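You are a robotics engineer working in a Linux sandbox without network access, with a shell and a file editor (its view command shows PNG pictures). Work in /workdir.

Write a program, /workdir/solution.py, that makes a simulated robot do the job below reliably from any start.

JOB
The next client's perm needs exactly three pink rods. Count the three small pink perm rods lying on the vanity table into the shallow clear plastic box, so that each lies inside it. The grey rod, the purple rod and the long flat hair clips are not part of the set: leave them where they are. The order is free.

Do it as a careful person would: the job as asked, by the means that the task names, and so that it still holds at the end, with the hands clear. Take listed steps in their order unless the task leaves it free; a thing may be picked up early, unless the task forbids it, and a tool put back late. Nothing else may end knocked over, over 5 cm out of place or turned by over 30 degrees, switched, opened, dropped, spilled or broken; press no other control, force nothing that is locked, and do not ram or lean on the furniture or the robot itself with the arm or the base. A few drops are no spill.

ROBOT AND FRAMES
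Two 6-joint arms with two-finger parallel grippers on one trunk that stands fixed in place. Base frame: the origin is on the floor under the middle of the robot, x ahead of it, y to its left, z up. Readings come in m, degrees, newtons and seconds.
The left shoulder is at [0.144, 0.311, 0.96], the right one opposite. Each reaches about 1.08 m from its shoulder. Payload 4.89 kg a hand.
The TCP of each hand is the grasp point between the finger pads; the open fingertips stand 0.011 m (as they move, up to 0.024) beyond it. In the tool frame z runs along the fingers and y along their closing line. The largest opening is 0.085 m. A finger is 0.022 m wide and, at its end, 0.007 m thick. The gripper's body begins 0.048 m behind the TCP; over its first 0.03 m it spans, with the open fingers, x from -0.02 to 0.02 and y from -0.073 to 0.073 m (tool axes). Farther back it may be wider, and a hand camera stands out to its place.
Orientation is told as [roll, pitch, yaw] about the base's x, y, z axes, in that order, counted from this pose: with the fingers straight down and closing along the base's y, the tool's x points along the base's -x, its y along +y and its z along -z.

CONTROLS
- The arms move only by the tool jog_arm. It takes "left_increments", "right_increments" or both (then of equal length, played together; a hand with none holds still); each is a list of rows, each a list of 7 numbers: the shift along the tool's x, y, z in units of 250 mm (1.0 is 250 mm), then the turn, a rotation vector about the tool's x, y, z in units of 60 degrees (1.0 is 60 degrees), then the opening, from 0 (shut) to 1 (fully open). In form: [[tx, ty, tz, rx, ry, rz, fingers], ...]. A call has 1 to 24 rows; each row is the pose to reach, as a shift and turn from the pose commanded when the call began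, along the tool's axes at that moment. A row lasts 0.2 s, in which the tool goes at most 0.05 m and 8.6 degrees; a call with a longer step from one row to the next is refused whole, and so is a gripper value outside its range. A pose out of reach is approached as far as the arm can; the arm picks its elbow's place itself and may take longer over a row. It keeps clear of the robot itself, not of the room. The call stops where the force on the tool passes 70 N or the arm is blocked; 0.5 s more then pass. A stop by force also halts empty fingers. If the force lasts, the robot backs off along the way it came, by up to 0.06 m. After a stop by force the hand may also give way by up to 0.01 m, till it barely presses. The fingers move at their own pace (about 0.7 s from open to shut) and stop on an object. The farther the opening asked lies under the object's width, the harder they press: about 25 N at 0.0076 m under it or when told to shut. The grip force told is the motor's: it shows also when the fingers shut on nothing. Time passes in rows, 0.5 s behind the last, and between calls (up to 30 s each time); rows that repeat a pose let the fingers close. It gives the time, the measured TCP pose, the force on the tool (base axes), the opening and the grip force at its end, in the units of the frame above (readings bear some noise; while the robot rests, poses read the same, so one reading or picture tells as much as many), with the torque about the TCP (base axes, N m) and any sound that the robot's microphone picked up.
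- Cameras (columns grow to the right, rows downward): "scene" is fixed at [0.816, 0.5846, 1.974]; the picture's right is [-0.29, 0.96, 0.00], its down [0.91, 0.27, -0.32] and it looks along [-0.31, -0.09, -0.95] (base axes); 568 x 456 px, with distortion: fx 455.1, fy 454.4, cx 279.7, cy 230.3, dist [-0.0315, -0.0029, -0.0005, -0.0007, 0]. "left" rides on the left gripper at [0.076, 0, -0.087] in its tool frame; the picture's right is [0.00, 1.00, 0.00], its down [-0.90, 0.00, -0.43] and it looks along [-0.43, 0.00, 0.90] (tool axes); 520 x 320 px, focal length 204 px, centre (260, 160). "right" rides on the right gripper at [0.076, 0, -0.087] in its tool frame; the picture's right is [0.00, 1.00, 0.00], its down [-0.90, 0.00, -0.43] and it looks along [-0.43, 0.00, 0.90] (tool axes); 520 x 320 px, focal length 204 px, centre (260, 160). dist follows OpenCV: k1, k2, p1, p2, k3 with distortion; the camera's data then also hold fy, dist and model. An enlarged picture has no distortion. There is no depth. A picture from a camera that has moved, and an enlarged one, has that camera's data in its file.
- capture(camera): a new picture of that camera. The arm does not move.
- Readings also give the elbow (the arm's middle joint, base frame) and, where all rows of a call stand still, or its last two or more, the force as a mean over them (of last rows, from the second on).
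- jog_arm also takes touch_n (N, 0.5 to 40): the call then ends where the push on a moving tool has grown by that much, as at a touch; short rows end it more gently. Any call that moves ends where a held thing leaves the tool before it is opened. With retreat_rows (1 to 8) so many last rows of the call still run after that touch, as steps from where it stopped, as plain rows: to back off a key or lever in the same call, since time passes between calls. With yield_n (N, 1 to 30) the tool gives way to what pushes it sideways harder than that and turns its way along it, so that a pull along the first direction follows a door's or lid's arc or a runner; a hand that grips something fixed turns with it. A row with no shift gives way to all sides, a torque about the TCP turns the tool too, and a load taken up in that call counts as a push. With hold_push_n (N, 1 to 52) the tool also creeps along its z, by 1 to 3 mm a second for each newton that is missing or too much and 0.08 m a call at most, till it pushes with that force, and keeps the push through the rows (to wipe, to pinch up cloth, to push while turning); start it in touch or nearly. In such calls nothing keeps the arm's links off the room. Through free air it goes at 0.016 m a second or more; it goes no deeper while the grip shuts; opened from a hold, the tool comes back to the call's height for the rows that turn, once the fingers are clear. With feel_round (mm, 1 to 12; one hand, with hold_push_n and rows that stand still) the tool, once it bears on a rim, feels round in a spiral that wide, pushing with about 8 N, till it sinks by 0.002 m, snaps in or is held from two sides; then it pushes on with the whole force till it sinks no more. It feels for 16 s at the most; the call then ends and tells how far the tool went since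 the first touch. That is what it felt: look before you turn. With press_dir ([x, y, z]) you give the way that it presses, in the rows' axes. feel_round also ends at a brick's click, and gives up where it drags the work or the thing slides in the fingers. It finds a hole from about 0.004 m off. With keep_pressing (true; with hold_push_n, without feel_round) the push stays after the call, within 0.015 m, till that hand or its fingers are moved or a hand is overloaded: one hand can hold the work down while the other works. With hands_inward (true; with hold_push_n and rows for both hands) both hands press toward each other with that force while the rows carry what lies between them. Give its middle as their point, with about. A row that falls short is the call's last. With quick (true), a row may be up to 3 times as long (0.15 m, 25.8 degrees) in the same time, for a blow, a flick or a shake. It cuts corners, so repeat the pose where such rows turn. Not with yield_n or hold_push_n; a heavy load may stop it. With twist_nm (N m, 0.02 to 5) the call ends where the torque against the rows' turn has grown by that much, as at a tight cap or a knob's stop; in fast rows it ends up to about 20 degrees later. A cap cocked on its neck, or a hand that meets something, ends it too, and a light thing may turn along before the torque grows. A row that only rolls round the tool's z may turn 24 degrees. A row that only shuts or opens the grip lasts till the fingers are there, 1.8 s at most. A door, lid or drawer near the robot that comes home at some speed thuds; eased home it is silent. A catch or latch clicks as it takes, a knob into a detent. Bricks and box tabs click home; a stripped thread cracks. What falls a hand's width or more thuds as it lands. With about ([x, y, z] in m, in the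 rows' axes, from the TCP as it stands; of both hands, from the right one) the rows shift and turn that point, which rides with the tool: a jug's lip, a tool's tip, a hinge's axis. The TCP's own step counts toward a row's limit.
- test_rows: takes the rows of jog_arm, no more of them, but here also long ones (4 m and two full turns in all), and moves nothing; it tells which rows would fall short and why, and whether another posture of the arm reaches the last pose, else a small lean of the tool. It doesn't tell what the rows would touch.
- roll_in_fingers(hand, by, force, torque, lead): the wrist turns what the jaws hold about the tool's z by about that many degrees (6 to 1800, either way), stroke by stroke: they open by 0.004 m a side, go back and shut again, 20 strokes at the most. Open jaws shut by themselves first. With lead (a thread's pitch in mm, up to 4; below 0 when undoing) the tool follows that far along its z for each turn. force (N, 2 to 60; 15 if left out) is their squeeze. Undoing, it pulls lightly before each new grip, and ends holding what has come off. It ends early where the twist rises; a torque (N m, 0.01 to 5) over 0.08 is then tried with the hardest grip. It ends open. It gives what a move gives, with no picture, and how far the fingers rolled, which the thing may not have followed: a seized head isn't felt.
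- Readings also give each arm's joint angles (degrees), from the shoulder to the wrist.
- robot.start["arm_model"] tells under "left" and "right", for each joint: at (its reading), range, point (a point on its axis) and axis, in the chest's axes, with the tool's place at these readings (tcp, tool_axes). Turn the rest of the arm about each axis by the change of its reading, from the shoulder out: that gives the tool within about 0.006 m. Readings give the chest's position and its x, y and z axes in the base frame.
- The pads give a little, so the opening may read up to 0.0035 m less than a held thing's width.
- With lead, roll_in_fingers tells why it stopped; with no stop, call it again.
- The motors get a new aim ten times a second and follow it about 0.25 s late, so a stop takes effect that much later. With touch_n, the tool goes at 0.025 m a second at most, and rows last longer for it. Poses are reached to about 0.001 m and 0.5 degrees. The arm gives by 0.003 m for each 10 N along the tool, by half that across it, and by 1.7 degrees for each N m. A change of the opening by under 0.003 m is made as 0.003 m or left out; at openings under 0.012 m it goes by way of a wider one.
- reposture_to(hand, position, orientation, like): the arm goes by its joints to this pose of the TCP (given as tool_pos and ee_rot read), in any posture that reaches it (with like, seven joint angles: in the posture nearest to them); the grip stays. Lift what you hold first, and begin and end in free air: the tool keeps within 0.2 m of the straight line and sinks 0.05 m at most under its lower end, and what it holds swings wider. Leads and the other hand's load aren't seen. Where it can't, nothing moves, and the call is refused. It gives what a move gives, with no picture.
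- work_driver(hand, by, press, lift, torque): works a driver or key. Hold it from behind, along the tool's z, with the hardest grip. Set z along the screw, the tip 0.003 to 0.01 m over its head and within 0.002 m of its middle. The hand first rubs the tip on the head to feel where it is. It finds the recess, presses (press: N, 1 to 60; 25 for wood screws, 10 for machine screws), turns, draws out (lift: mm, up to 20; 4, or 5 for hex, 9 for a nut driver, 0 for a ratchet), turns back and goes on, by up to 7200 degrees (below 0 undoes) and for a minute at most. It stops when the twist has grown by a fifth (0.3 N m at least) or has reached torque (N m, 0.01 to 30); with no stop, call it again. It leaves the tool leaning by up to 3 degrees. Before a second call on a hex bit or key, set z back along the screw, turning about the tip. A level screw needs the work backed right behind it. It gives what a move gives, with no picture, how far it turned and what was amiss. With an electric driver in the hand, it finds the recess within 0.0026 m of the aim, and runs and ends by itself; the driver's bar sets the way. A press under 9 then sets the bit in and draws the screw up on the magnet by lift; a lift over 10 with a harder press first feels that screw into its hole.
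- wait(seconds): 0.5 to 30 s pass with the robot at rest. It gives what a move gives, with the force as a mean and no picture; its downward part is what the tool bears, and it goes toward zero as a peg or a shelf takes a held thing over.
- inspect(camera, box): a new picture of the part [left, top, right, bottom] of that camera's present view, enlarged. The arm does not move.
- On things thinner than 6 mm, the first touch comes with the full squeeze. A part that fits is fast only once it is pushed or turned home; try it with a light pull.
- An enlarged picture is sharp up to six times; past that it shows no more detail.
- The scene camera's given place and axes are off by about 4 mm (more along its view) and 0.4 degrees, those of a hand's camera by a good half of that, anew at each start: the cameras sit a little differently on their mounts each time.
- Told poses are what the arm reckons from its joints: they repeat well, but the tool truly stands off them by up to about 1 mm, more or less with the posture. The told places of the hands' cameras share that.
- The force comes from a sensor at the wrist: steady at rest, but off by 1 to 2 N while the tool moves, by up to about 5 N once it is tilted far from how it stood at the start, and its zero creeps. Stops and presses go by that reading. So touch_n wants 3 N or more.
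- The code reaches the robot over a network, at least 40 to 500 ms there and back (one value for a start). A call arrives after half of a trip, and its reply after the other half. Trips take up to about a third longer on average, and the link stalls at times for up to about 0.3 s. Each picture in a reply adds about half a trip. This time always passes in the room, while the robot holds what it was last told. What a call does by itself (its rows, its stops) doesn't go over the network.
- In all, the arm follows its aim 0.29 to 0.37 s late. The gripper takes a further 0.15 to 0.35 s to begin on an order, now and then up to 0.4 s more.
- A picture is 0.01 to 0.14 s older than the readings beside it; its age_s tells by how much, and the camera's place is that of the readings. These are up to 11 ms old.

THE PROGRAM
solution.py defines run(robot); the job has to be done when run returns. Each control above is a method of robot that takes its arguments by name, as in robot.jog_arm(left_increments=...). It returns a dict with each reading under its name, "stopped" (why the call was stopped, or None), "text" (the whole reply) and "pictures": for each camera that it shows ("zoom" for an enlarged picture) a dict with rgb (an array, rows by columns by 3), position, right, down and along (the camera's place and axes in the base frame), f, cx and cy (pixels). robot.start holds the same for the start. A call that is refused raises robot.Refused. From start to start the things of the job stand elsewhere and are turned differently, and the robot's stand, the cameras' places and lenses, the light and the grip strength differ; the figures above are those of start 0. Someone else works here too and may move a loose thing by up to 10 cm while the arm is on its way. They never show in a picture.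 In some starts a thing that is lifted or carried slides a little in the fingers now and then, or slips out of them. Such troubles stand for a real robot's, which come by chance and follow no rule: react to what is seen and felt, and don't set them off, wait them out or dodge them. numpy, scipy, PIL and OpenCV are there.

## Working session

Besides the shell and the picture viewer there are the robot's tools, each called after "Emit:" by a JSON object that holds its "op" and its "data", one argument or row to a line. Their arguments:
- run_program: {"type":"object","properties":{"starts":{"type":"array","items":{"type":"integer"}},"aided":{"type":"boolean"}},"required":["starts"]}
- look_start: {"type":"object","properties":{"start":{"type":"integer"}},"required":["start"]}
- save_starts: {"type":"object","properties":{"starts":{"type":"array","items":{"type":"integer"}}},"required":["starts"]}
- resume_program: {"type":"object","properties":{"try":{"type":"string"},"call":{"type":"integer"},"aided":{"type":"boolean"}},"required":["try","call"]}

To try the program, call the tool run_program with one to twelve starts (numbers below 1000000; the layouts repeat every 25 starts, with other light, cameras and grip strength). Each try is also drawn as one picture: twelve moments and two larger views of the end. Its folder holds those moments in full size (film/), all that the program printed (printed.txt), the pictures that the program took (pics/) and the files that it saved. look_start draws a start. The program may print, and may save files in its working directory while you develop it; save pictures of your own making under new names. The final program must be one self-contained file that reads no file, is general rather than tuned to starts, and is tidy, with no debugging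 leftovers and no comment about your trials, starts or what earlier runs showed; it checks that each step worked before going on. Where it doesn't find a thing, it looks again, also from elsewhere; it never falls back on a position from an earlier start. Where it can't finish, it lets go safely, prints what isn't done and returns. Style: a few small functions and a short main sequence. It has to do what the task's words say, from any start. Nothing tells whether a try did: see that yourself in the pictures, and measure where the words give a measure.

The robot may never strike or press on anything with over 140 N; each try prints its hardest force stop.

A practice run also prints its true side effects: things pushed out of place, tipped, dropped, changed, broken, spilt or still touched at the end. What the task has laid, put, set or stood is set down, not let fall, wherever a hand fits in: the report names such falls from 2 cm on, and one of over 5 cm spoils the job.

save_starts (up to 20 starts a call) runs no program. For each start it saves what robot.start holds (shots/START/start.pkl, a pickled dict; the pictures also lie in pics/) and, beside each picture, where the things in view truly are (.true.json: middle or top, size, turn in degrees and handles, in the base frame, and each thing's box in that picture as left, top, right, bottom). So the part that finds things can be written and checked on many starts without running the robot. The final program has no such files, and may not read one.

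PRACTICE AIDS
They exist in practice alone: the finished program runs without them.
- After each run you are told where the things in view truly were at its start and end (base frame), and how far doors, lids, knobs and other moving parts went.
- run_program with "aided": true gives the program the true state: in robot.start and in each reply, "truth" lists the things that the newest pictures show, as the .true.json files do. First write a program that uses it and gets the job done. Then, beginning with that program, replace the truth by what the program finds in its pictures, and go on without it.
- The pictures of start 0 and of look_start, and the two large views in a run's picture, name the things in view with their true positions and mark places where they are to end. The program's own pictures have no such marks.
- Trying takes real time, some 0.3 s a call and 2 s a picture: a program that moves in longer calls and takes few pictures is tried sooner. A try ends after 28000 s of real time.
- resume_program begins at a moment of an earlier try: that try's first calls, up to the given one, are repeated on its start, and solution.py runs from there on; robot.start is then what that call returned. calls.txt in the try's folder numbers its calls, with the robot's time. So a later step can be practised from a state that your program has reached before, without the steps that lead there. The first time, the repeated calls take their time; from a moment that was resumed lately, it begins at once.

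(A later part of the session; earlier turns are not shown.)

```bash
cd /workdir && wc -l main.py && sed -n 1,430p main.py
```

```text
872 main.py
"""Count the three pink perm rods into the clear box.

Each round: survey the table with the scene camera, plan a grasp and a spot in the box,
check both from close by with the hand's camera, and move one rod. The last survey is
the proof that three rods lie in the box.

Places are in the table's frame: the origin lies on the front edge of the top, x runs
toward the mirror, y along the edge and z up. Units are metres and radians.
"""
from collections import namedtuple
from copy import copy
from itertools import product

import cv2
import numpy as np
from scipy.spatial.transform import Rotation

RODS_WANTED = 3
MAX_ROUNDS = 14

TABLE_HEIGHT = 0.82
CABINET_DEPTH = 0.16        # the cabinets at the table's ends, with their doors, begin here
CLUTTER_DEPTH = 0.225       # boxes, pots and bottles line the back of the table from here on
LANE_DEPTH = 0.08           # rods travel along this line, clear of the edge and the clutter
ROD_LENGTH, ROD_RADIUS = 0.08, 0.007
BOX_HALF, BOX_HEIGHT, BOX_FLOOR = np.array([0.098, 0.058]), 0.035, 0.003

FULL_OPENING = 0.085
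TIP_GAP = 0.0015            # kept between the fingertips and what is under them
HOVER = 0.046               # height of fingertips and carried rod over the table
MIN_SLACK = 0.003           # the arm is never stretched to within this of its full reach
MAX_ROLL = np.radians(171)

CELL, BOX_CELL = 0.0015, 0.002     # cell sizes of the views from above and of the box's search
DEPTHS = np.arange(-0.15, 0.32, CELL)
HALF_ROD_CELLS = ROD_LENGTH * ROD_RADIUS / CELL ** 2
UP = np.array([0.0, 0.0, 1.0])
DOWN = np.diag([-1.0, 1.0, -1.0])

Thing = namedtuple("Thing", "centre angle")
Frame = namedtuple("Frame", "origin axes")
Grasp = namedtuple("Grasp", "skew roll max_roll turn offset width opening cost")
Survey = namedtuple("Survey", "view box rods")


# ---------------------------------------------------------------- geometry

def unit(v):
    return v / np.linalg.norm(v, axis=-1, keepdims=True)


def dot(a, b):
    return (a * b).sum(-1)


def spin(axis, angle):
    """Rotation matrices about the x, y or z axis, for an array of angles."""
    vectors = np.multiply.outer(angle, np.eye(3)["xyz".index(axis)])
    return Rotation.from_rotvec(vectors.reshape(-1, 3)).as_matrix().reshape(vectors.shape + (3,))


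def line_angle(angle):
    """An angle between two undirected lines, brought into -90 to 90 degrees."""
    return (angle + np.pi / 2) % np.pi - np.pi / 2


def to_local(thing, points):
    return (points - thing.centre) @ spin("z", thing.angle)[:2, :2]


def from_local(thing, points):
    return thing.centre + points @ spin("z", thing.angle)[:2, :2].T


def covers(thing, half, points):
    return (abs(to_local(thing, points)) < half).all(-1)


def square_grid(cells, size):
    steps = np.arange(-cells, cells + 1) * size
    return np.dstack(np.meshgrid(steps, steps, indexing="ij"))


def outline(thing, half):
    return from_local(thing, np.array([[1, 1], [1, -1], [-1, -1], [-1, 1]]) * half)


def apart(a, b):
    return np.linalg.norm(a.centre - b.centre)


def shifted(survey, shift):
    """A survey moved as a whole, to take out the scene camera's error."""
    view = copy(survey.view)
    view.xy = view.xy + shift
    box, *rods = (thing and Thing(thing.centre + shift, thing.angle) for thing in [survey.box, *survey.rods])
    return Survey(view, box, rods)


def displacement(box, other):
    """How far the corners of a box have gone."""
    return apart(box, other) + abs(line_angle(box.angle - other.angle)) * BOX_HALF[0]


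def merged(known, new):
    """Two lists of rods as one, in which each new rod replaces its twin among the known."""
    for rod in new:
        twin = min(known, key=lambda other: apart(other, rod), default=None)
        known = [other for other in known if other is not twin or apart(twin, rod) > 0.025]
    return known + new


def lies_in(box, rod):
    ends = to_local(box, outline(rod, [ROD_LENGTH / 2, 0]))
    return (abs(ends) < BOX_HALF + 0.002).all() and (abs(ends.mean(0)) < BOX_HALF - 0.003).all()


# ---------------------------------------------------------------- pictures

def project(picture, points):
    rays = points - picture["position"]
    depth = np.maximum(rays @ picture["along"], 1e-3)
    x, y = rays @ picture["right"] / depth, rays @ picture["down"] / depth
    k1, k2, p1, p2, k3 = picture.get("dist", np.zeros(5))
    r = np.minimum(x * x + y * y, 2.0)
    gain = 1 + r * (k1 + r * (k2 + r * k3))
    u = x * gain + 2 * p1 * x * y + p2 * (r + 2 * x * x)
    v = y * gain + 2 * p2 * x * y + p1 * (r + 2 * y * y)
    return np.stack([picture["f"] * u + picture["cx"],
                     picture.get("fy", picture["f"]) * v + picture["cy"]], -1)


def sample(picture, points):
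    """The colours seen at a grid of points; NaN where the picture does not show them."""
    pixels = project(picture, points).astype(np.float32) - 0.5
    return cv2.remap(picture["rgb"].astype(np.float32), pixels[..., 0], pixels[..., 1],
                     cv2.INTER_LINEAR, borderValue=(np.nan,) * 3)


def in_frame(picture, frame):
    axes = {key: picture[key] @ frame.axes for key in ("right", "down", "along")}
    return {**picture, **axes, "position": (picture["position"] - frame.origin) @ frame.axes}


def disc(diameter):
    return cv2.getStructuringElement(cv2.MORPH_ELLIPSE, (int(diameter / CELL) | 1,) * 2)


class View:
    """One camera's pictures redrawn from straight above on a level plane.

    Brightness, redness and blueness are logarithms relative to the bare table, which
    takes out exposure and colour cast.
    """

    def __init__(self, pictures, height, span):
        self.eye = pictures[0]["position"]
        self.xy = np.dstack(np.meshgrid(DEPTHS, np.arange(*span, CELL), indexing="ij"))
        self.x, self.y = self.xy[..., 0], self.xy[..., 1]
        points = np.dstack([self.xy, np.full_like(self.x, height)])
        rgb = np.full(points.shape, np.nan, np.float32)
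        for picture in pictures:
            part = sample(picture, points)
            rgb = np.where(np.isnan(part), rgb, part)
        self.seen = ~np.isnan(rgb[..., 0])
        logs = np.log(np.nan_to_num(rgb) + 15)
        strip = logs[self.seen & (self.x > 0.02) & (self.x < CABINET_DEPTH)]
        if len(strip):
            logs -= np.median(strip[strip[:, 2] >= np.percentile(strip[:, 2], 30)], axis=0)
        logs *= self.seen[..., None]
        self.bright = logs.mean(2)
        self.red = cv2.GaussianBlur(logs[..., 0] - logs[..., 1], (0, 0), 0.7)
        self.blue = cv2.GaussianBlur(logs[..., 2] - logs[..., 1], (0, 0), 0.7)
        grey = self.seen & (abs(self.red) < 0.1) & (abs(self.blue) < 0.13) & (self.bright > -0.7)
        labels = cv2.connectedComponents(cv2.morphologyEx(grey.astype(np.uint8), cv2.MORPH_OPEN, disc(0.004)))[1]
        self.bare = grey & np.isin(labels, labels[(labels > 0) & (self.x < CABINET_DEPTH)])
        self.pink = (self.red > 0.1) & (self.blue > -0.02) & (self.blue < 0.85 * self.red)

    def within(self, thing, half):
        return covers(thing, half, self.xy)


# ---------------------------------------------------------------- finding things

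def find_table(picture):
    """The table's frame, from the longest straight step up to a pale grey top, or None."""
    depth, side = np.meshgrid(np.arange(0.15, 1.0, 0.004), np.arange(-1.3, 1.3, 0.015), indexing="ij")

    def best_edge(angle):
        rgb = sample(picture, np.dstack([depth, side, 0 * depth + TABLE_HEIGHT]) @ spin("z", angle).T)
        pale = rgb[..., 2] - np.ptp(rgb, axis=2)
        steps = [pale[k:len(pale) - 34 + k] - pale[:-34] for k in (4, 10, 18, 26, 34)]
        step = np.clip(np.minimum(steps[0], np.median(steps[1:], axis=0)), -20, 60)
        score = np.convolve(np.nansum(step, axis=1), np.ones(3), "same")
        return score.max(), angle, depth[score.argmax() + 2, 0]

    rough = max(map(best_edge, np.radians(np.arange(-90, 90, 1.5))))[1]
    score, angle, distance = max(map(best_edge, rough + np.radians(np.arange(-1.25, 1.3, 0.25))))
    axes = spin("z", angle)
    return Frame(axes @ [distance, 0, TABLE_HEIGHT], axes) if score > 4500 else None


def fit_bar(pink, xy, eye):
    """The rod-sized bar that best covers the pink cells, with its length as the camera sees it."""
    cells = square_grid(40, CELL)
    slant = (xy[pink].mean(0) - eye[:2]) / eye[2]
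    fits = []
    for angle in np.radians(np.arange(0, 180, 4)):
        along, across = abs(to_local(Thing(0, angle), cells)).transpose(2, 0, 1)
        length = ROD_LENGTH + 0.005 + 2 * ROD_RADIUS * abs(slant @ [np.cos(angle), np.sin(angle)])
        core = np.clip(np.minimum(0.004 - across, length / 2 - along) / CELL + 0.5, 0, 1)
        border = abs(np.maximum(along - length / 2, across - 0.008) - 0.0045) < 0.0025
        score = cv2.filter2D(np.float32(pink), -1, 2 * core - border, borderType=cv2.BORDER_CONSTANT) - core.sum()
        fits.append((score.max(), angle, score.argmax(), length))
    _, angle, cell, length = max(fits)
    bar = Thing(xy.reshape(-1, 2)[cell], angle)
    for _ in range(2):
        own = xy[pink & covers(bar, [length / 2 + 0.003, 0.0105], xy)]
        if len(own) > 20:
            axis = np.linalg.eigh(np.cov(own.T))[1][:, 1]
            bar = Thing(own.mean(0), np.arctan2(axis[1], axis[0]))
    return bar, length


def split_patch(pink, xy, eye):
    """The rod-sized bars in one pink patch. A bar that runs on beyond its ends is a hair clip."""
    bars = []
    while pink.sum() > HALF_ROD_CELLS and len(bars) < 5:
        bar, length = fit_bar(pink, xy, eye)
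        pink = pink & ~covers(bar, [length / 2 + 0.001, 0.009], xy)
        bars.append((bar, length))
    clips = [bar for bar, length in bars
             if (pink & covers(bar, [length / 2 + 0.025, 0.004], xy)).sum() > 0.008 ** 2 / CELL ** 2]
    return [(bar, length) for bar, length in bars if not any(covers(clip, [0.04, 0.016], bar.centre) for clip in clips)]


def find_rods(view):
    """The pink rods: pink bars of a rod's length that lie, wholly in sight, on the bare table."""
    _, labels, stats, _ = cv2.connectedComponentsWithStats(np.uint8(view.pink))
    rods = []
    for label in np.flatnonzero(stats[1:, cv2.CC_STAT_AREA] > HALF_ROD_CELLS) + 1:
        left, top, width, height = stats[label, :4]
        crop = np.s_[top:top + height, left:left + width]
        bars = split_patch(labels[crop] == label, view.xy[crop], view.eye)
        rods += [bar for bar, length in bars if looks_like_rod(view, bar, length)]
    return rods


def looks_like_rod(view, bar, length):
    if not -0.06 < bar.centre[0] < DEPTHS[-1] - 0.05:
        return False
    core = view.within(bar, [length / 2 - 0.005, 0.003])
    ring = view.seen & view.within(bar, [length / 2 + 0.02, 0.025]) & ~view.within(bar, [length / 2 + 0.003, 0.012])
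    return (view.seen[view.within(bar, [length / 2 + 0.004, 0.003])].all()
            and view.pink[core].mean() > 0.8 and view.bare[ring].mean() > 0.3
            and np.median(view.red[core]) > max(0.14, np.median(view.red[ring & view.bare]) + 0.09))


def bright_lines(bright, valid):
    """How clearly each cell lies on a thin bright line that runs along its row."""
    smooth = cv2.GaussianBlur(bright, (9, 1), 1.8)
    drops = [smooth - np.roll(smooth, step, 0) for step in (-1, 1)]
    peak = np.maximum(0.4 * np.minimum(*drops) + 0.3 * sum(drops), 0)
    return (peak / (peak + NZ) - BIAS) * valid

NZ,BIAS=0.025,0.22
def wall_pair(lines, half):
    """How well two opposite walls round each cell match the lines; the weaker one counts most."""
    across, along = np.rint(half / BOX_CELL).astype(int)
    wall = cv2.blur(lines, (2 * along - 5, 1))
    wall = 0.3 * wall + 0.7 * cv2.dilate(wall, np.ones((3, 1)))
    pair = np.roll(wall, across, 0), np.roll(wall, -across, 0)
    return (sum(pair) + 2 * np.minimum(*pair)) / 4


def find_box(pictures, span, expected=None):
    """The box whose rim and floor best match thin bright lines in the pictures, or None.

    Where the pictures leave the choice open, the expected place is preferred.
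    """
    views = [View(pictures, height, span) for height in (BOX_HEIGHT, BOX_FLOOR)]
    layers = [np.dstack([view.bright, cv2.erode(np.float32(view.seen & ~view.pink), disc(0.008))]) for view in views]
    cells, inner = square_grid(125, BOX_CELL), np.s_[52:-52, 52:-52]

    def best_fit(window):
        xy = from_local(window, cells)
        source = np.float32((xy - views[0].xy[0, 0]) / CELL)
        scores = np.zeros((2,) + xy.shape[:2], np.float32)
        for layer, half, weight in zip(layers, (BOX_HALF, BOX_HALF - 0.002), (0.3, 0.2)):
            bright, valid = cv2.split(cv2.remap(layer, source[..., 1], source[..., 0], cv2.INTER_LINEAR))
            rows, columns = bright_lines(bright, valid), bright_lines(bright.T, valid.T)
            scores += weight * np.array([wall_pair(rows, size) + wall_pair(columns, size[::-1]).T
                                         for size in (half, half[::-1])])
        fits, xy = [], xy[inner]
        for score, angle in zip(scores, (window.angle, window.angle + np.pi / 2)):
            score = np.where((xy[..., 0] > -0.02) & (xy[..., 0] < CLUTTER_DEPTH), score[inner], -1)
            if expected and abs(line_angle(angle - expected.angle)) < 0.06:
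                score += 0.035 * np.exp(-(np.linalg.norm(xy - expected.centre, axis=2) / 0.012) ** 4)
            fits.append((score.max(), angle, *xy.reshape(-1, 2)[score.argmax()]))
        return max(fits)

    stations = [y for y in np.arange(span[0] + 0.17, span[1] - 0.07, 0.19) if views[0].seen[abs(views[0].y - y) < 0.1].any()]
    rough = [best_fit(Thing(np.array([0.09, y]), angle)) for y in stations for angle in np.radians(np.arange(0, 90, 2.5))]
    score, angle, *centre = max((best_fit(Thing(np.array(fit[2:]), fit[1] + step)) for fit in sorted(rough)[-3:]
                                 for step in np.radians([-1.2, -0.4, 0.4, 1.2])), default=(0, 0))
    find_box.score = score
    return Thing(np.array(centre), angle) if score > 0.08 else None


# ---------------------------------------------------------------- the hand and the arms

def tip_reach(opening):
    """How far the fingertips stand beyond the TCP; they swing forward as they close."""
    return 0.024 - 0.057 + np.sqrt(0.057 ** 2 - (opening / 2 - 0.006) ** 2)


def fingertips(opening):
    """The lowest corners of both fingers, in the tool's frame."""
    return np.array([[x, side * (opening / 2 + out), tip_reach(opening) - back]
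                     for x, side, (out, back) in product((-0.011, 0.011), (-1, 1), ((0.007, 0), (0.014, 0.007)))])


def finger_balls(opening, side):
    """One finger and its linkage as rows of x, y, z, radius in the tool's frame."""
    y, z = opening / 2, tip_reach(opening)
    pad = [[x, y + out, z - back, radius] for x in (-0.006, 0.006)
           for out, back, radius in ((0.004, 0.004, 0.005), (0.007, 0.014, 0.007), (0.007, 0.028, 0.007))]
    knuckle = np.array([0, y + 0.024, z - 0.049, 0.009])
    crank = np.array([0, 0.058 + 0.07 * opening, -0.07 - 0.24 * opening, 0.009])
    linkage = [[0, y + 0.008, z - 0.045, 0.014], knuckle, (knuckle + crank) / 2, crank, [0, 0.02, -0.075, 0.021]]
    return np.array(pad + linkage) * [1, side, 1, 1]


BODY_BALLS = np.array([[0, 0, -0.135, 0.045], [0, 0, -0.18, 0.042], [0, 0, -0.242, 0.055],
                       [-0.043, 0, -0.1, 0.024], [0.082, 0, -0.1, 0.021]])
ROD_BALLS = np.array([[x, 0, 0, ROD_RADIUS] for x in np.linspace(-0.036, 0.036, 7)])


def hand_balls(*openings):
    return np.vstack([BODY_BALLS] + [finger_balls(g, side) for g in openings for side in (-1, 1)])


def placed(balls, position, rotation):
    """Balls carried to an array of poses."""
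    centres = position[..., None, :] + balls[:, :3] @ np.swapaxes(rotation, -1, -2)
    return np.concatenate([centres, np.broadcast_to(balls[:, 3:], centres.shape[:-1] + (1,))], -1)


def hide(picture, balls):
    """Blank out the outline of a group of balls in a picture."""
    directions = unit(np.array([d for d in product((-1, 0, 1), repeat=3) if any(d)]))
    surface = balls[:, None, :3] + (balls[:, None, 3:] + 0.003) * directions
    pixels = project(picture, surface.reshape(-1, 3)).clip(-5000, 5000).astype(np.int32)
    mask = cv2.fillConvexPoly(np.zeros(picture["rgb"].shape[:2], np.uint8), cv2.convexHull(pixels), 1)
    return {**picture, "rgb": np.where(mask[..., None] > 0, np.nan, picture["rgb"])}


def finger_offset(picture, position, rotation, opening):
    """How far the fingers seem to stand off the tool's middle: the camera's sideways error."""
    shifts = np.arange(-0.005, 0.005, 0.0002)
    across = opening / 2 + np.arange(-0.004, 0.018, 0.0002)
    along = tip_reach(opening) - np.arange(0.008, 0.03, 0.001)

    def edges(side, shift):
        y, z = np.meshgrid(side * across + shift, along)
        points = position + np.dstack([0 * y + 0.011, y, z]) @ rotation.T
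        return np.diff(np.median(np.nan_to_num(sample(picture, points)).mean(2), axis=0))

    return shifts[np.argmax([edges(-1, shift) @ edges(1, shift) for shift in shifts])]


class Arm:
    """One arm: its geometry, its moves and its camera. Poses are a position and a rotation."""

    def __init__(self, robot, name, frame):
        self.robot, self.name, self.frame, self.state = robot, name, frame, robot.start
        model = robot.start["arm_model"][name]
        point, axis = np.array(model["point"]), np.array(model["axis"])
        self.base = (point[0] + robot.start["chest position"] - frame.origin) @ frame.axes
        self.offset = (point[5] - point[0]) @ axis[1]
        self.length = np.linalg.norm(np.cross(point[3:5] - point[[1, 3]], axis[1]), axis=1).sum()
        self.wrist = abs((point[6] - point[5]) @ axis[5])
        self.tool = abs((model["tcp"] - point[5]) @ axis[6])
        self.opening = FULL_OPENING
        position, rotation = self.pose()
        self.home = self.base + 0.3 * unit((position - self.base) * [1, 1, 0]) + 0.16 * UP, rotation

    def read(self, key):
        return np.array(self.state[f"{self.name}_{key}"])

    def pose(self):
        rotation = Rotation.from_euler("xyz", self.read("ee_rot"), degrees=True).as_matrix() @ DOWN
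        return (self.read("tool_pos") - self.frame.origin) @ self.frame.axes, self.frame.axes.T @ rotation

    def links(self, position, pointing):
        """The way from the shoulder to the forearm's end, and the wrist link's direction."""
        wrist = position - self.tool * pointing - self.base
        radius = np.maximum(np.hypot(wrist[..., 0], wrist[..., 1]), abs(self.offset))
        heading = np.arctan2(wrist[..., 1], wrist[..., 0]) - np.arcsin(self.offset / radius)
        side = np.stack([-np.sin(heading), np.cos(heading), 0 * heading], -1)
        out = unit(np.cross(pointing, side))
        return wrist - self.wrist * out - self.offset * side, out

    def slack(self, position, pointing):
        return self.length - np.linalg.norm(self.links(position, pointing)[0], axis=-1)

    def roll(self, position, rotation):
        out = self.links(position, rotation[..., 2])[1]
        return np.arctan2(-dot(rotation[..., 1], out), -dot(rotation[..., 0], out))

    def forearm_balls(self, position, rotation):
        span = self.links(position, rotation[..., 2])[0][..., None, :]
        centres = self.base + span * [[1, 1, 1], [0.8, 0.8, 1], [0.6, 0.6, 1]]
        return np.concatenate([centres, np.full(centres.shape[:-1] + (1,), 0.07)], -1)

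    def strain(self, position, rotation):
        """The cost of poses near the end of the reach or of the wrist's roll; infinite beyond."""
        slack, roll = self.slack(position, rotation[..., 2]), abs(self.roll(position, rotation))
        cost = (np.maximum(0.025 - slack, 0) / 0.01) ** 2 + 0.5 * (roll / MAX_ROLL) ** 2
        return np.where((slack > MIN_SLACK) & (roll < MAX_ROLL), cost, np.inf)

    def drawn_in(self, position, pointing, slack):
        """Positions pulled toward the shoulder just far enough to leave that much slack."""
        for _ in range(4):
            short = np.maximum(slack - self.slack(position, pointing), 0)
            position = position - short[..., None] * unit((position - self.base) * [1, 1, 0])
        return position

    def follow(self, positions, rotations, **guard):
        """Run along a finely sampled path; False if a touch, a block or a slip ended it."""
```

```bash
cd /workdir && sed -n 430,900p main.py
```

```text
        """Run along a finely sampled path; False if a touch, a block or a slip ended it."""
        turns = Rotation.from_matrix(np.swapaxes(rotations[:-1], 1, 2) @ rotations[1:]).magnitude()
        rows = np.cumsum(np.maximum(np.linalg.norm(np.diff(positions, axis=0), axis=1) / 0.035, turns / 0.12))
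        marks = np.append(np.arange(0.4, rows[-1] - 0.3, 1), np.maximum(rows[-1] - [0.3, 0, 0], 0))
        picks = np.searchsorted(rows, marks) + 1
        for part in np.array_split(picks, (len(picks) + 23) // 24):
            position, rotation = self.pose()
            shifts = (positions[part] - position) @ rotation / 0.25
            turns = Rotation.from_matrix(rotation.T @ rotations[part]).as_rotvec(degrees=True) / 60
            if not self.jog(np.hstack([shifts, turns]), **guard):
                return False
        return np.linalg.norm(self.pose()[0] - positions[-1]) < 0.01

    def jog(self, rows, **guard):
        rows = [[*map(float, row), float(self.opening / FULL_OPENING)] for row in rows]
        try:
            self.state = self.robot.jog_arm(**{f"{self.name}_increments": rows}, **guard)
        except self.robot.Refused as refusal:
            print(f"A move of the {self.name} arm was refused: {refusal}")
            return False
        return not self.state["stopped"]

    def move(self, position, rotation, **guard):
        """Go straight to a pose, rolling the wrist the way that keeps it within its range."""
        start, turned = self.pose()
        t = np.linspace(0, 1, 400)[:, None]
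        pointing = unit(turned[:, 2] + t * (rotation[:, 2] - turned[:, 2]))
        positions = self.drawn_in(start + t * (position - start), pointing, MIN_SLACK / 2)
        roll = (1 - t) * self.roll(start, turned) + t * self.roll(position, rotation)
        out = self.links(positions, pointing)[1]
        x = -np.cos(roll) * out - np.sin(roll) * np.cross(out, pointing)
        return self.follow(positions, np.stack([x, np.cross(pointing, x), pointing], -1), **guard)

    def grip(self, opening):
        self.opening = opening
        self.jog(np.zeros((1, 6)))

    def tip_height(self):
        position, rotation = self.pose()
        return position[2] + (fingertips(self.read("opening")) @ rotation[2]).min()

    def rise(self):
        """Lift the fingertips to the hovering height."""
        (position, rotation), way = self.pose(), HOVER - self.tip_height()
        return way < 0.005 or self.move(position + way * UP, rotation)

    def let_go(self, opening):
        """Open fingers that are shut on something, after setting it down where the hand is."""
        if self.opening == 0 and self.read("opening") > 0.004:
            (position, rotation), way = self.pose(), self.tip_height() - TIP_GAP
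            if way > 0.003:
                self.move(position - way * UP, rotation, touch_n=5)
            self.grip(min(max(opening, self.read("opening") + 0.008), FULL_OPENING))

    def gate(self, position, rotation):
        """The place in front of the table's edge by which a pose over the table is entered."""
        gate = np.array([min(position[0] - 0.05, -0.03), position[1], max(position[2], 0.2)])
        return self.drawn_in(gate, rotation[:, 2], 0.02), rotation

    def withdraw(self):
        return self.pose()[0][2] > 0.19 or (self.rise() and self.move(*self.gate(*self.pose())))

    def enter(self, position, rotation):
        return self.withdraw() and self.move(*self.gate(position, rotation)) and self.move(position, rotation)

    def park(self):
        """Take the empty hand off the table and out of the scene camera's line of sight."""
        return any(self.withdraw() and self.move(*self.home) for _ in range(2))

    def look(self):
        """A picture of the hand's camera, trued up on the fingers and with them blanked out."""
        picture = in_frame(self.robot.capture(camera=self.name)["pictures"][self.name], self.frame)
        (position, rotation), opening = self.pose(), self.read("opening")
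        picture["position"] -= finger_offset(picture, position, rotation, opening) * rotation[:, 1]
        for side, part in product((-1, 1), (np.s_[:7], np.s_[6:])):
            picture = hide(picture, placed(finger_balls(opening, side)[part], position, rotation))
        return picture


# ---------------------------------------------------------------- planning

def rod_poses(places):
    """Poses of a rod's own frame from rows of x, y, z, direction, roll about its axis."""
    return places[..., :3], spin("z", places[..., 3]) @ spin("x", places[..., 4])


def tool_poses(grasp, places):
    position, rotation = rod_poses(places)
    return position + rotation @ grasp.offset, rotation @ grasp.turn


def make_grasp(skew, pitch, roll, quarter_turns):
    """A grasp in the rod's frame, by its sides (even quarter turns) or by its ends (odd).

    With skew, the closing fingers swing the rod round by that angle.
    """
    by_ends = quarter_turns % 2 == 1
    turn = spin("x", roll) @ spin("y", pitch) @ spin("z", quarter_turns * np.pi / 2) @ DOWN
    width = ROD_LENGTH if by_ends else 2 * ROD_RADIUS
    opening = FULL_OPENING if by_ends else min(0.034 + 0.06 * abs(skew), FULL_OPENING)
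    height = TIP_GAP - min((fingertips(g) @ turn[2]).min() for g in (width, (width + opening) / 2, opening))
    pad = np.array([[x, 0, tip_reach(width) - back] for x in np.linspace(-0.011, 0.011, 12)
                    for back in np.linspace(0, 0.012, 7)]) @ turn.T
    touching = np.average(pad, axis=0, weights=np.exp(-((pad[:, 2] + height - ROD_RADIUS) / 0.003) ** 2))
    offset = np.array([-touching[0], -touching[1], height - ROD_RADIUS])
    cost = (np.arccos(-turn[2, 2]) / 0.35) ** 2 + (skew / 0.35) ** 2 + (4 if by_ends else (roll / 0.2) ** 2)
    return Grasp(skew, roll, 0.9 if by_ends else 0.28, turn, offset, width, opening, cost)


def all_grasps():
    leans = np.radians([0, 8, 15, 21, 27, 32, 36, 40, 44, 48])
    leans = np.append(leans, -leans[1:])
    skews, rolls = np.radians(np.arange(-48, 49, 8)), np.radians([-7, 0, 7])
    sides = [make_grasp(skew, pitch, roll, turns) for skew, pitch, roll, turns in product(skews, leans, rolls, (0, 2))
             if roll == 0 or abs(skew) < 0.2]
    return sides + [make_grasp(0.0, 0.0, lean, turns) for lean, turns in product(leans, (1, 3))]


class Obstacles:
    """What the hand must keep clear of, as layers of footprints that each have a height."""

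    def __init__(self, view, box, rods, taken):
        self.view = view
        level = np.clip(128 + 100 * view.bright, 0, 255).astype(np.uint8)
        uneven = cv2.absdiff(level, cv2.medianBlur(level, 41)) > 10
        things = view.seen & (~view.bare | uneven) & (view.x > 0.015) & ~view.within(box, BOX_HALF + 0.012)
        things = cv2.morphologyEx(things.astype(np.uint8), cv2.MORPH_CLOSE, disc(0.009))
        labels = cv2.connectedComponents(cv2.morphologyEx(things, cv2.MORPH_OPEN, disc(0.045)))[1]
        bulky = np.isin(labels, labels[(labels > 0) & (view.x > CLUTTER_DEPTH)]) & (view.x > 0.12)
        things &= ~view.within(taken, [ROD_LENGTH / 2 + 0.008, ROD_RADIUS + 0.008])
        low = cv2.morphologyEx(things, cv2.MORPH_OPEN, disc(0.006)) > 0
        for rod in rods:
            low |= view.within(rod, [ROD_LENGTH / 2, ROD_RADIUS])
        walls = view.within(box, BOX_HALF + 0.002) & ~view.within(box, BOX_HALF - 0.003)
        self.layers = [(self.distances(low), 0.018, 0.008), (self.distances(walls), BOX_HEIGHT, 0.012),
                       (self.distances(bulky | (view.x > CLUTTER_DEPTH)), 0.09, 0.011),
                       (self.distances(view.x > CLUTTER_DEPTH + 0.03), 0.19, 0.01),
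                       (self.distances(self.cabinets(view, box)), 2.0, 0.02)]

    @staticmethod
    def cabinets(view, box):
        """The ground behind the cabinets' front line, from the first orange or unseen stretch outward."""
        suspect = ~view.seen | ((view.red > 0.45) & (view.blue < -0.33))
        suspect = suspect[DEPTHS > CLUTTER_DEPTH + 0.02].mean(0) > 0.5
        y = view.y[0]
        first = y[suspect & (y < box.centre[1] - 0.25)].max(initial=y[0])
        last = y[suspect & (y > box.centre[1] + 0.25)].min(initial=y[-1])
        return (view.x > CABINET_DEPTH) & ((view.y < first + 0.02) | (view.y > last - 0.02))

    @staticmethod
    def distances(mask):
        outer, inner = (cv2.distanceTransform(m.astype(np.uint8), cv2.DIST_L2, 5) for m in (~mask, mask))
        return np.clip((outer - inner) * CELL, -1, 1)

    def cost(self, balls):
        """Grows as the balls (last two axes) come within each layer's margin."""
        cells = np.rint((balls[..., :2] - self.view.xy[0, 0]) / CELL).astype(int)
        i, j = np.moveaxis(cells.clip(0, np.array(self.view.x.shape) - 1), -1, 0)
        total = 0
        for distances, height, margin in self.layers:
            beside, above = distances[i, j], balls[..., 2] - height
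            gap = np.where((beside > 0) & (above > 0), np.hypot(beside, above), np.maximum(beside, above))
            total = total + ((np.clip(margin + balls[..., 3] - gap, 0, 0.05) / 0.005) ** 2).sum(-1)
        return total


def pose_cost(arm, obstacles, balls, position, rotation):
    """The cost of tool poses, with the balls that ride on the tool."""
    balls = np.concatenate([placed(balls, position, rotation), arm.forearm_balls(position, rotation)], -2)
    body = balls[..., :len(BODY_BALLS), :]
    scrapes = (body[..., 2] - body[..., 3] < 0.012).any(-1)
    return np.where(scrapes, np.inf, obstacles.cost(balls) + arm.strain(position, rotation))


def grasp_place(grasp, rod, height=0.0):
    return np.array([*rod.centre, ROD_RADIUS + height, rod.angle + grasp.skew, 0.0])


def held_rod(grasp):
    """The rod's balls in the tool's frame."""
    return placed(ROD_BALLS, -grasp.turn.T @ grasp.offset, grasp.turn.T)


def release_opening(grasp):
    return min(grasp.width + 0.011, FULL_OPENING)


def at_height(grasp, places, floor):
    """The places, with the rod as low as it and the fingertips can go over that floor."""
    tips = grasp.offset + fingertips(release_opening(grasp)) @ grasp.turn.T
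    lowest = np.minimum((spin("x", places[..., 4])[..., 2, :] @ tips.T).min(-1), -ROD_RADIUS)
    return np.concatenate([places[..., :2], (floor - lowest)[..., None], places[..., 3:]], -1)


def carry_path(grasp, start, goal, samples):
    """Places of the rod, level and low, from start to goal by way of the lane."""
    way = goal[1] - start[1]
    via = [LANE_DEPTH, start[1] + np.sign(way) * min(2 * max(LANE_DEPTH - start[0], 0), abs(way) / 2)]
    corners = np.array([start[:2], via if abs(way) > 0.13 else start[:2], goal[:2]])
    run = np.append(0, np.cumsum(np.linalg.norm(np.diff(corners, axis=0), axis=1) + 1e-6))
    t = np.linspace(0, 1, samples)
    places = start + t[:, None] * (goal - start)
    places[:, :2] = np.transpose([np.interp(t * run[-1], run, corners[:, k]) for k in (0, 1)])
    return at_height(grasp, places, HOVER)


def plan_spot(arm, grasp, start, box, obstacles, noise):
    """The best place in the box for a rod held at start: (cost, place)."""
    rolls = [r for r in np.radians(np.arange(-48, 49, 8)) if abs(grasp.roll + r) < grasp.max_roll]
    directions = start[3] + (box.angle + np.radians(np.arange(0, 360, 15)) - start[3] + np.pi) % (2 * np.pi) - np.pi
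    grid = np.array(list(product(np.linspace(-0.06, 0.06, 9), np.linspace(-0.026, 0.026, 5), [0], directions, rolls)))
    ends = abs(grid[:, :2]) + abs(spin("z", grid[:, 3] - box.angle)[:, :2, 0]) * ROD_LENGTH / 2
    places = np.hstack([from_local(box, grid[:, :2]), grid[:, 2:]])[(ends < BOX_HALF - 0.012).all(1)]
    places = at_height(grasp, places, BOX_FLOOR + TIP_GAP)
    position, rotation = tool_poses(grasp, places)
    balls = np.vstack([hand_balls(release_opening(grasp)), held_rod(grasp)])
    costs = (pose_cost(arm, obstacles, balls, position, rotation)
             + 0.5 * (np.arccos(np.clip(-rotation[:, 2, 2], -1, 1)) / 0.35) ** 2
             + (np.maximum(0.045 - places[:, 0], 0) / 0.03) ** 2
             + ((places[:, 2] - BOX_FLOOR - ROD_RADIUS) / 0.006) ** 2
             + 0.2 * abs(places[:, 3] - start[3]) + 2 * np.linalg.norm(places[:, :2] - start[:2], axis=1)
             + 0.6 * abs(np.sin(2 * (places[:, 3] - box.angle))) + noise(len(places)))
    best = np.inf, None
    for k in np.argsort(costs)[:40]:
        if costs[k] >= best[0]:
            break
        poses = tool_poses(grasp, carry_path(grasp, start, places[k], 25))
        if (abs(np.diff(arm.roll(*poses))) < 1).all():
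            total = costs[k] + pose_cost(arm, obstacles, balls, *poses).mean()
            best = min(best, (total, places[k]), key=lambda option: option[0])
    return best


def plan_move(arms, grasps, rod, box, obstacles, noise):
    """The arm and the grasp that take this rod into the box most safely, or None."""
    floor = BOX_FLOOR if lies_in(box, rod) else 0.0
    best = np.inf, None
    for arm in arms:
        costs = noise(len(grasps))
        for k, grasp in enumerate(grasps):
            position, rotation = tool_poses(grasp, grasp_place(grasp, rod, floor))
            costs[k] += grasp.cost + arm.strain(position + HOVER * UP, rotation) / 2
            if costs[k] < best[0]:
                balls = np.vstack([hand_balls(grasp.opening, (grasp.opening + grasp.width) / 2), held_rod(grasp)])
                costs[k] += pose_cost(arm, obstacles, balls, position, rotation)
        for rank, k in enumerate(np.argsort(costs)[:120]):
            if costs[k] >= best[0] or (rank > 20 and best[1] and best[1][0] is arm):
                break
            start = grasp_place(grasps[k], rod)
            total = costs[k] + plan_spot(arm, grasps[k], start, box, obstacles, noise)[0]
            best = min(best, (total, (arm, grasps[k])), key=lambda option: option[0])
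    plan_move.cost = best[0]
    return best[1]


# ---------------------------------------------------------------- the job

class Job:
    def __init__(self, robot, frame):
        self.robot, self.frame = robot, frame
        self.arms = [Arm(robot, name, frame) for name in ("left", "right")]
        self.grasps = all_grasps()
        self.scene_shift = np.zeros(2)      # learnt where both cameras have seen the same rod
        self.misses = []                    # where an attempt has failed
        self.random = np.random.default_rng(0)
        reach = [(arm.base[1], np.sqrt(max(1.12 ** 2 - arm.base[0] ** 2, 0))) for arm in self.arms]
        self.span = min(y - r for y, r in reach), max(y + r for y, r in reach)

    def missed(self, rod):
        return sum(apart(rod, miss) < 0.03 for miss in self.misses)

    def noise(self, rod, tries=0):
        """Random extra costs, so that a plan that has failed is not simply repeated."""
        return lambda count: self.random.random(count) * (3 * self.missed(rod) + tries)

    def scene_survey(self, span):
        """What the scene camera finds, with enlarged pictures along that stretch of the table."""
        whole = in_frame(self.robot.capture(camera="scene")["pictures"]["scene"], self.frame)
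        pictures, size = [whole], whole["rgb"].shape[1::-1]
        for y in np.arange(span[0] + 0.17, span[1] + 0.1, 0.33):
            middle = project(whole, np.array([[0.1, y + step, 0] for step in (-0.13, 0, 0.13)]))
            if ((middle > 0) & (middle < size)).all(1).any():
                corners = project(whole, np.array(list(product((-0.1, 0.28), (y - 0.19, y + 0.19), [0]))))
                part = [int(v) for v in np.clip([corners.min(0), corners.max(0)], 0, size).ravel()]
                pictures.append(in_frame(self.robot.inspect(camera="scene", box=part)["pictures"]["zoom"], self.frame))
        view = View(pictures, ROD_RADIUS, span)
        return shifted(Survey(view, find_box(pictures, span), find_rods(view)), self.scene_shift)

    def close_looks(self, view):
        """Pictures by the hands' cameras all along the bare table, each with its stretch."""
        bare = view.bare[(DEPTHS > 0.02) & (DEPTHS < 0.12)].mean(0) > 0.5
        stations = view.y[0][bare][::int(0.1 / CELL)][1:-1:2]
        for arm in self.arms:
            arm.opening = FULL_OPENING
            for y in stations:
                position = np.array([0.02, y, 0.2])
                nearest = max(self.arms, key=lambda other: other.slack(position, -UP))
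                if nearest is arm and arm.slack(position, -UP) > -0.15:
                    if arm.move(arm.drawn_in(position, -UP, 0.03), DOWN):
                        yield arm.look(), y + np.array([-0.3, 0.3])
            arm.park()

    def survey(self):
        """Find the box and the pink rods; what the scene camera misses is sought with the hands."""
        view, box, rods = self.scene_survey(self.span)
        log("survey", box, rods, find_box.score)
        if box is None or len(rods) < RODS_WANTED:
            for picture, span in self.close_looks(view):
                rods = merged(rods, find_rods(View([picture], ROD_RADIUS, span)))
                box = box or find_box([picture], span)
                log("close look", span * 1e3, box, rods)
        return Survey(view, box, rods)

    def pick(self, arm, grasp, rod, floor):
        """Check the rod from close by and lift it. Gives the rod as it was found, or None."""
        arm.opening = grasp.opening
        if not arm.enter(*tool_poses(grasp, grasp_place(grasp, rod, HOVER))):
            return None
        near = find_rods(View([arm.look()], ROD_RADIUS, rod.centre[1] + np.array([-0.15, 0.15])))
        seen = min(near, key=lambda other: apart(other, rod), default=None)
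        if seen is None or apart(seen, rod) > 0.028 or abs(line_angle(seen.angle - rod.angle)) > 0.2:
            log("rod not where it was", rod, near)
            return None
        self.scene_shift += seen.centre - rod.centre
        seen = Thing(seen.centre, rod.angle + line_angle(seen.angle - rod.angle))
        hover, goal = (tool_poses(grasp, grasp_place(grasp, seen, height)) for height in (0.025, floor))
        if not np.isfinite(arm.strain(*hover) + arm.strain(*goal)) or not arm.move(*hover):
            log("strain")
            return None
        if not arm.move(*goal, touch_n=6) and arm.pose()[0][2] > goal[0][2] + 0.002:
            log("early touch", arm.pose()[0] - goal[0], arm.state["stopped"])
            return None
        error = arm.pose()[0] - goal[0]
        arm.grip(0.0)
        log("grasp", arm.name, "err", error * 1e3, "open", float(arm.read("opening")), arm.read("force"), "seen", seen)
        if not self.holds(arm, grasp):
            arm.grip(grasp.opening)
            return None
        return seen if arm.rise() and self.holds(arm, grasp) else None

    @staticmethod
    def holds(arm, grasp):
        return abs(arm.read("opening") - grasp.width) < 0.006

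    def carry(self, arm, grasp, start, goal):
        return arm.follow(*tool_poses(grasp, carry_path(grasp, start, goal, 400))) and self.holds(arm, grasp)

    def set_down(self, arm, grasp, place):
        """Lower the rod and let go; False, with the rod lifted again, if it meets something early."""
        position, rotation = tool_poses(grasp, place)
        arm.move(position, rotation, touch_n=5)
        log("down", (arm.pose()[0] - position) * 1e3, arm.state["stopped"], arm.read("opening"), arm.read("force"))
        if self.holds(arm, grasp) and arm.pose()[0][2] > position[2] + 0.008:
            arm.move(*tool_poses(grasp, at_height(grasp, place, HOVER)))
            return False
        arm.grip(release_opening(grasp))
        return True

    def check_box(self, arm, grasp, survey):
        """The survey brought up to date from over the box; a large change is put to the scene camera."""
        view, box, rods = survey
        span = box.centre[1] + np.array([-0.265, 0.265])
        picture = hide(arm.look(), placed(held_rod(grasp), *arm.pose()))
        seen = find_box([picture], span, box)
        log("box", box, seen, find_box.score)
        if seen is None or displacement(seen, box) > 0.025:
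            _, found, rods = self.scene_survey(span)
            log("scene box", found, find_box.score, rods)
            seen = found or seen
            held = arm.pose()[0][:2]
            rods = [rod for rod in rods if np.linalg.norm(rod.centre - held) > 0.04]
        return Survey(view, seen, merged(rods, find_rods(View([picture], ROD_RADIUS, span))))

    def deliver(self, arm, grasp, rod, survey):
        """Carry the held rod to the box and lay it in; failing that, carry it back."""
        origin = place = grasp_place(grasp, rod)
        for tries in range(4):
            box = survey.box
            goal = box and plan_spot(arm, grasp, place, box, Obstacles(*survey, rod), self.noise(rod, tries))[1]
            if goal is None:
                break
            if not self.carry(arm, grasp, place, goal):
                log("carry ended", arm.state["stopped"], arm.read("opening"))
                return False
            log("spot", to_local(box, goal[:2]) * 1e3, np.degrees([line_angle(goal[3] - box.angle), goal[4]]))
            place, survey = goal, self.check_box(arm, grasp, survey)
            if survey.box and displacement(survey.box, box) < 0.009 and self.set_down(arm, grasp, place):
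                return True
        self.carry(arm, grasp, place, origin)
        return False

    def move_one(self, survey):
        """Move the farthest rod that has given the least trouble; False if none can be moved."""
        outside = [rod for rod in survey.rods if not lies_in(survey.box, rod)]
        for rod in sorted(outside, key=lambda rod: (
                self.missed(rod), -min(np.linalg.norm(rod.centre - arm.base[:2]) for arm in self.arms))):
            rest = survey._replace(rods=[other for other in survey.rods if other is not rod])
            plan = plan_move(self.arms, self.grasps, rod, survey.box, Obstacles(*rest, rod), self.noise(rod))
            if plan is None:
                continue
            arm, grasp = plan
            log("plan", rod, arm.name, "skew/lean/roll", np.degrees([grasp.skew, np.arccos(-grasp.turn[2, 2]), grasp.roll]), grasp.width, plan_move.cost)
            floor = BOX_FLOOR * covers(survey.box, BOX_HALF, rod.centre)
            held = self.pick(arm, grasp, rod, floor)
            if held is None or not self.deliver(arm, grasp, held, shifted(rest, held.centre - rod.centre)):
                self.misses.append(rod)
                arm.let_go(release_opening(grasp))
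            arm.park()
            return True
        return False


def count_in_box(survey):
    return sum(lies_in(survey.box, rod) for rod in survey.rods) if survey.box else 0


def locate_table(robot):
    for name in ("scene", "left", "right"):
        frame = (find_table(robot.start["pictures"][name])
                 or find_table(robot.capture(camera=name)["pictures"][name]))
        if frame:
            return frame
    return None


def run(robot):
    frame = locate_table(robot)
    if frame is None:
        print("Not done: the table was not found; no rod was moved.")
        return
    log.frame = frame
    job = Job(robot, frame)
    for arm in job.arms:
        arm.park()
    survey = job.survey()
    for _ in range(MAX_ROUNDS):
        if count_in_box(survey) >= RODS_WANTED or survey.box is None or not job.move_one(survey):
            break
        survey = job.survey()
    if count_in_box(survey) == RODS_WANTED:
        print("Done: three pink rods lie in the box.")
    else:
        print(f"Not done: {count_in_box(survey)} of {RODS_WANTED} pink rods were seen in the box.")
```

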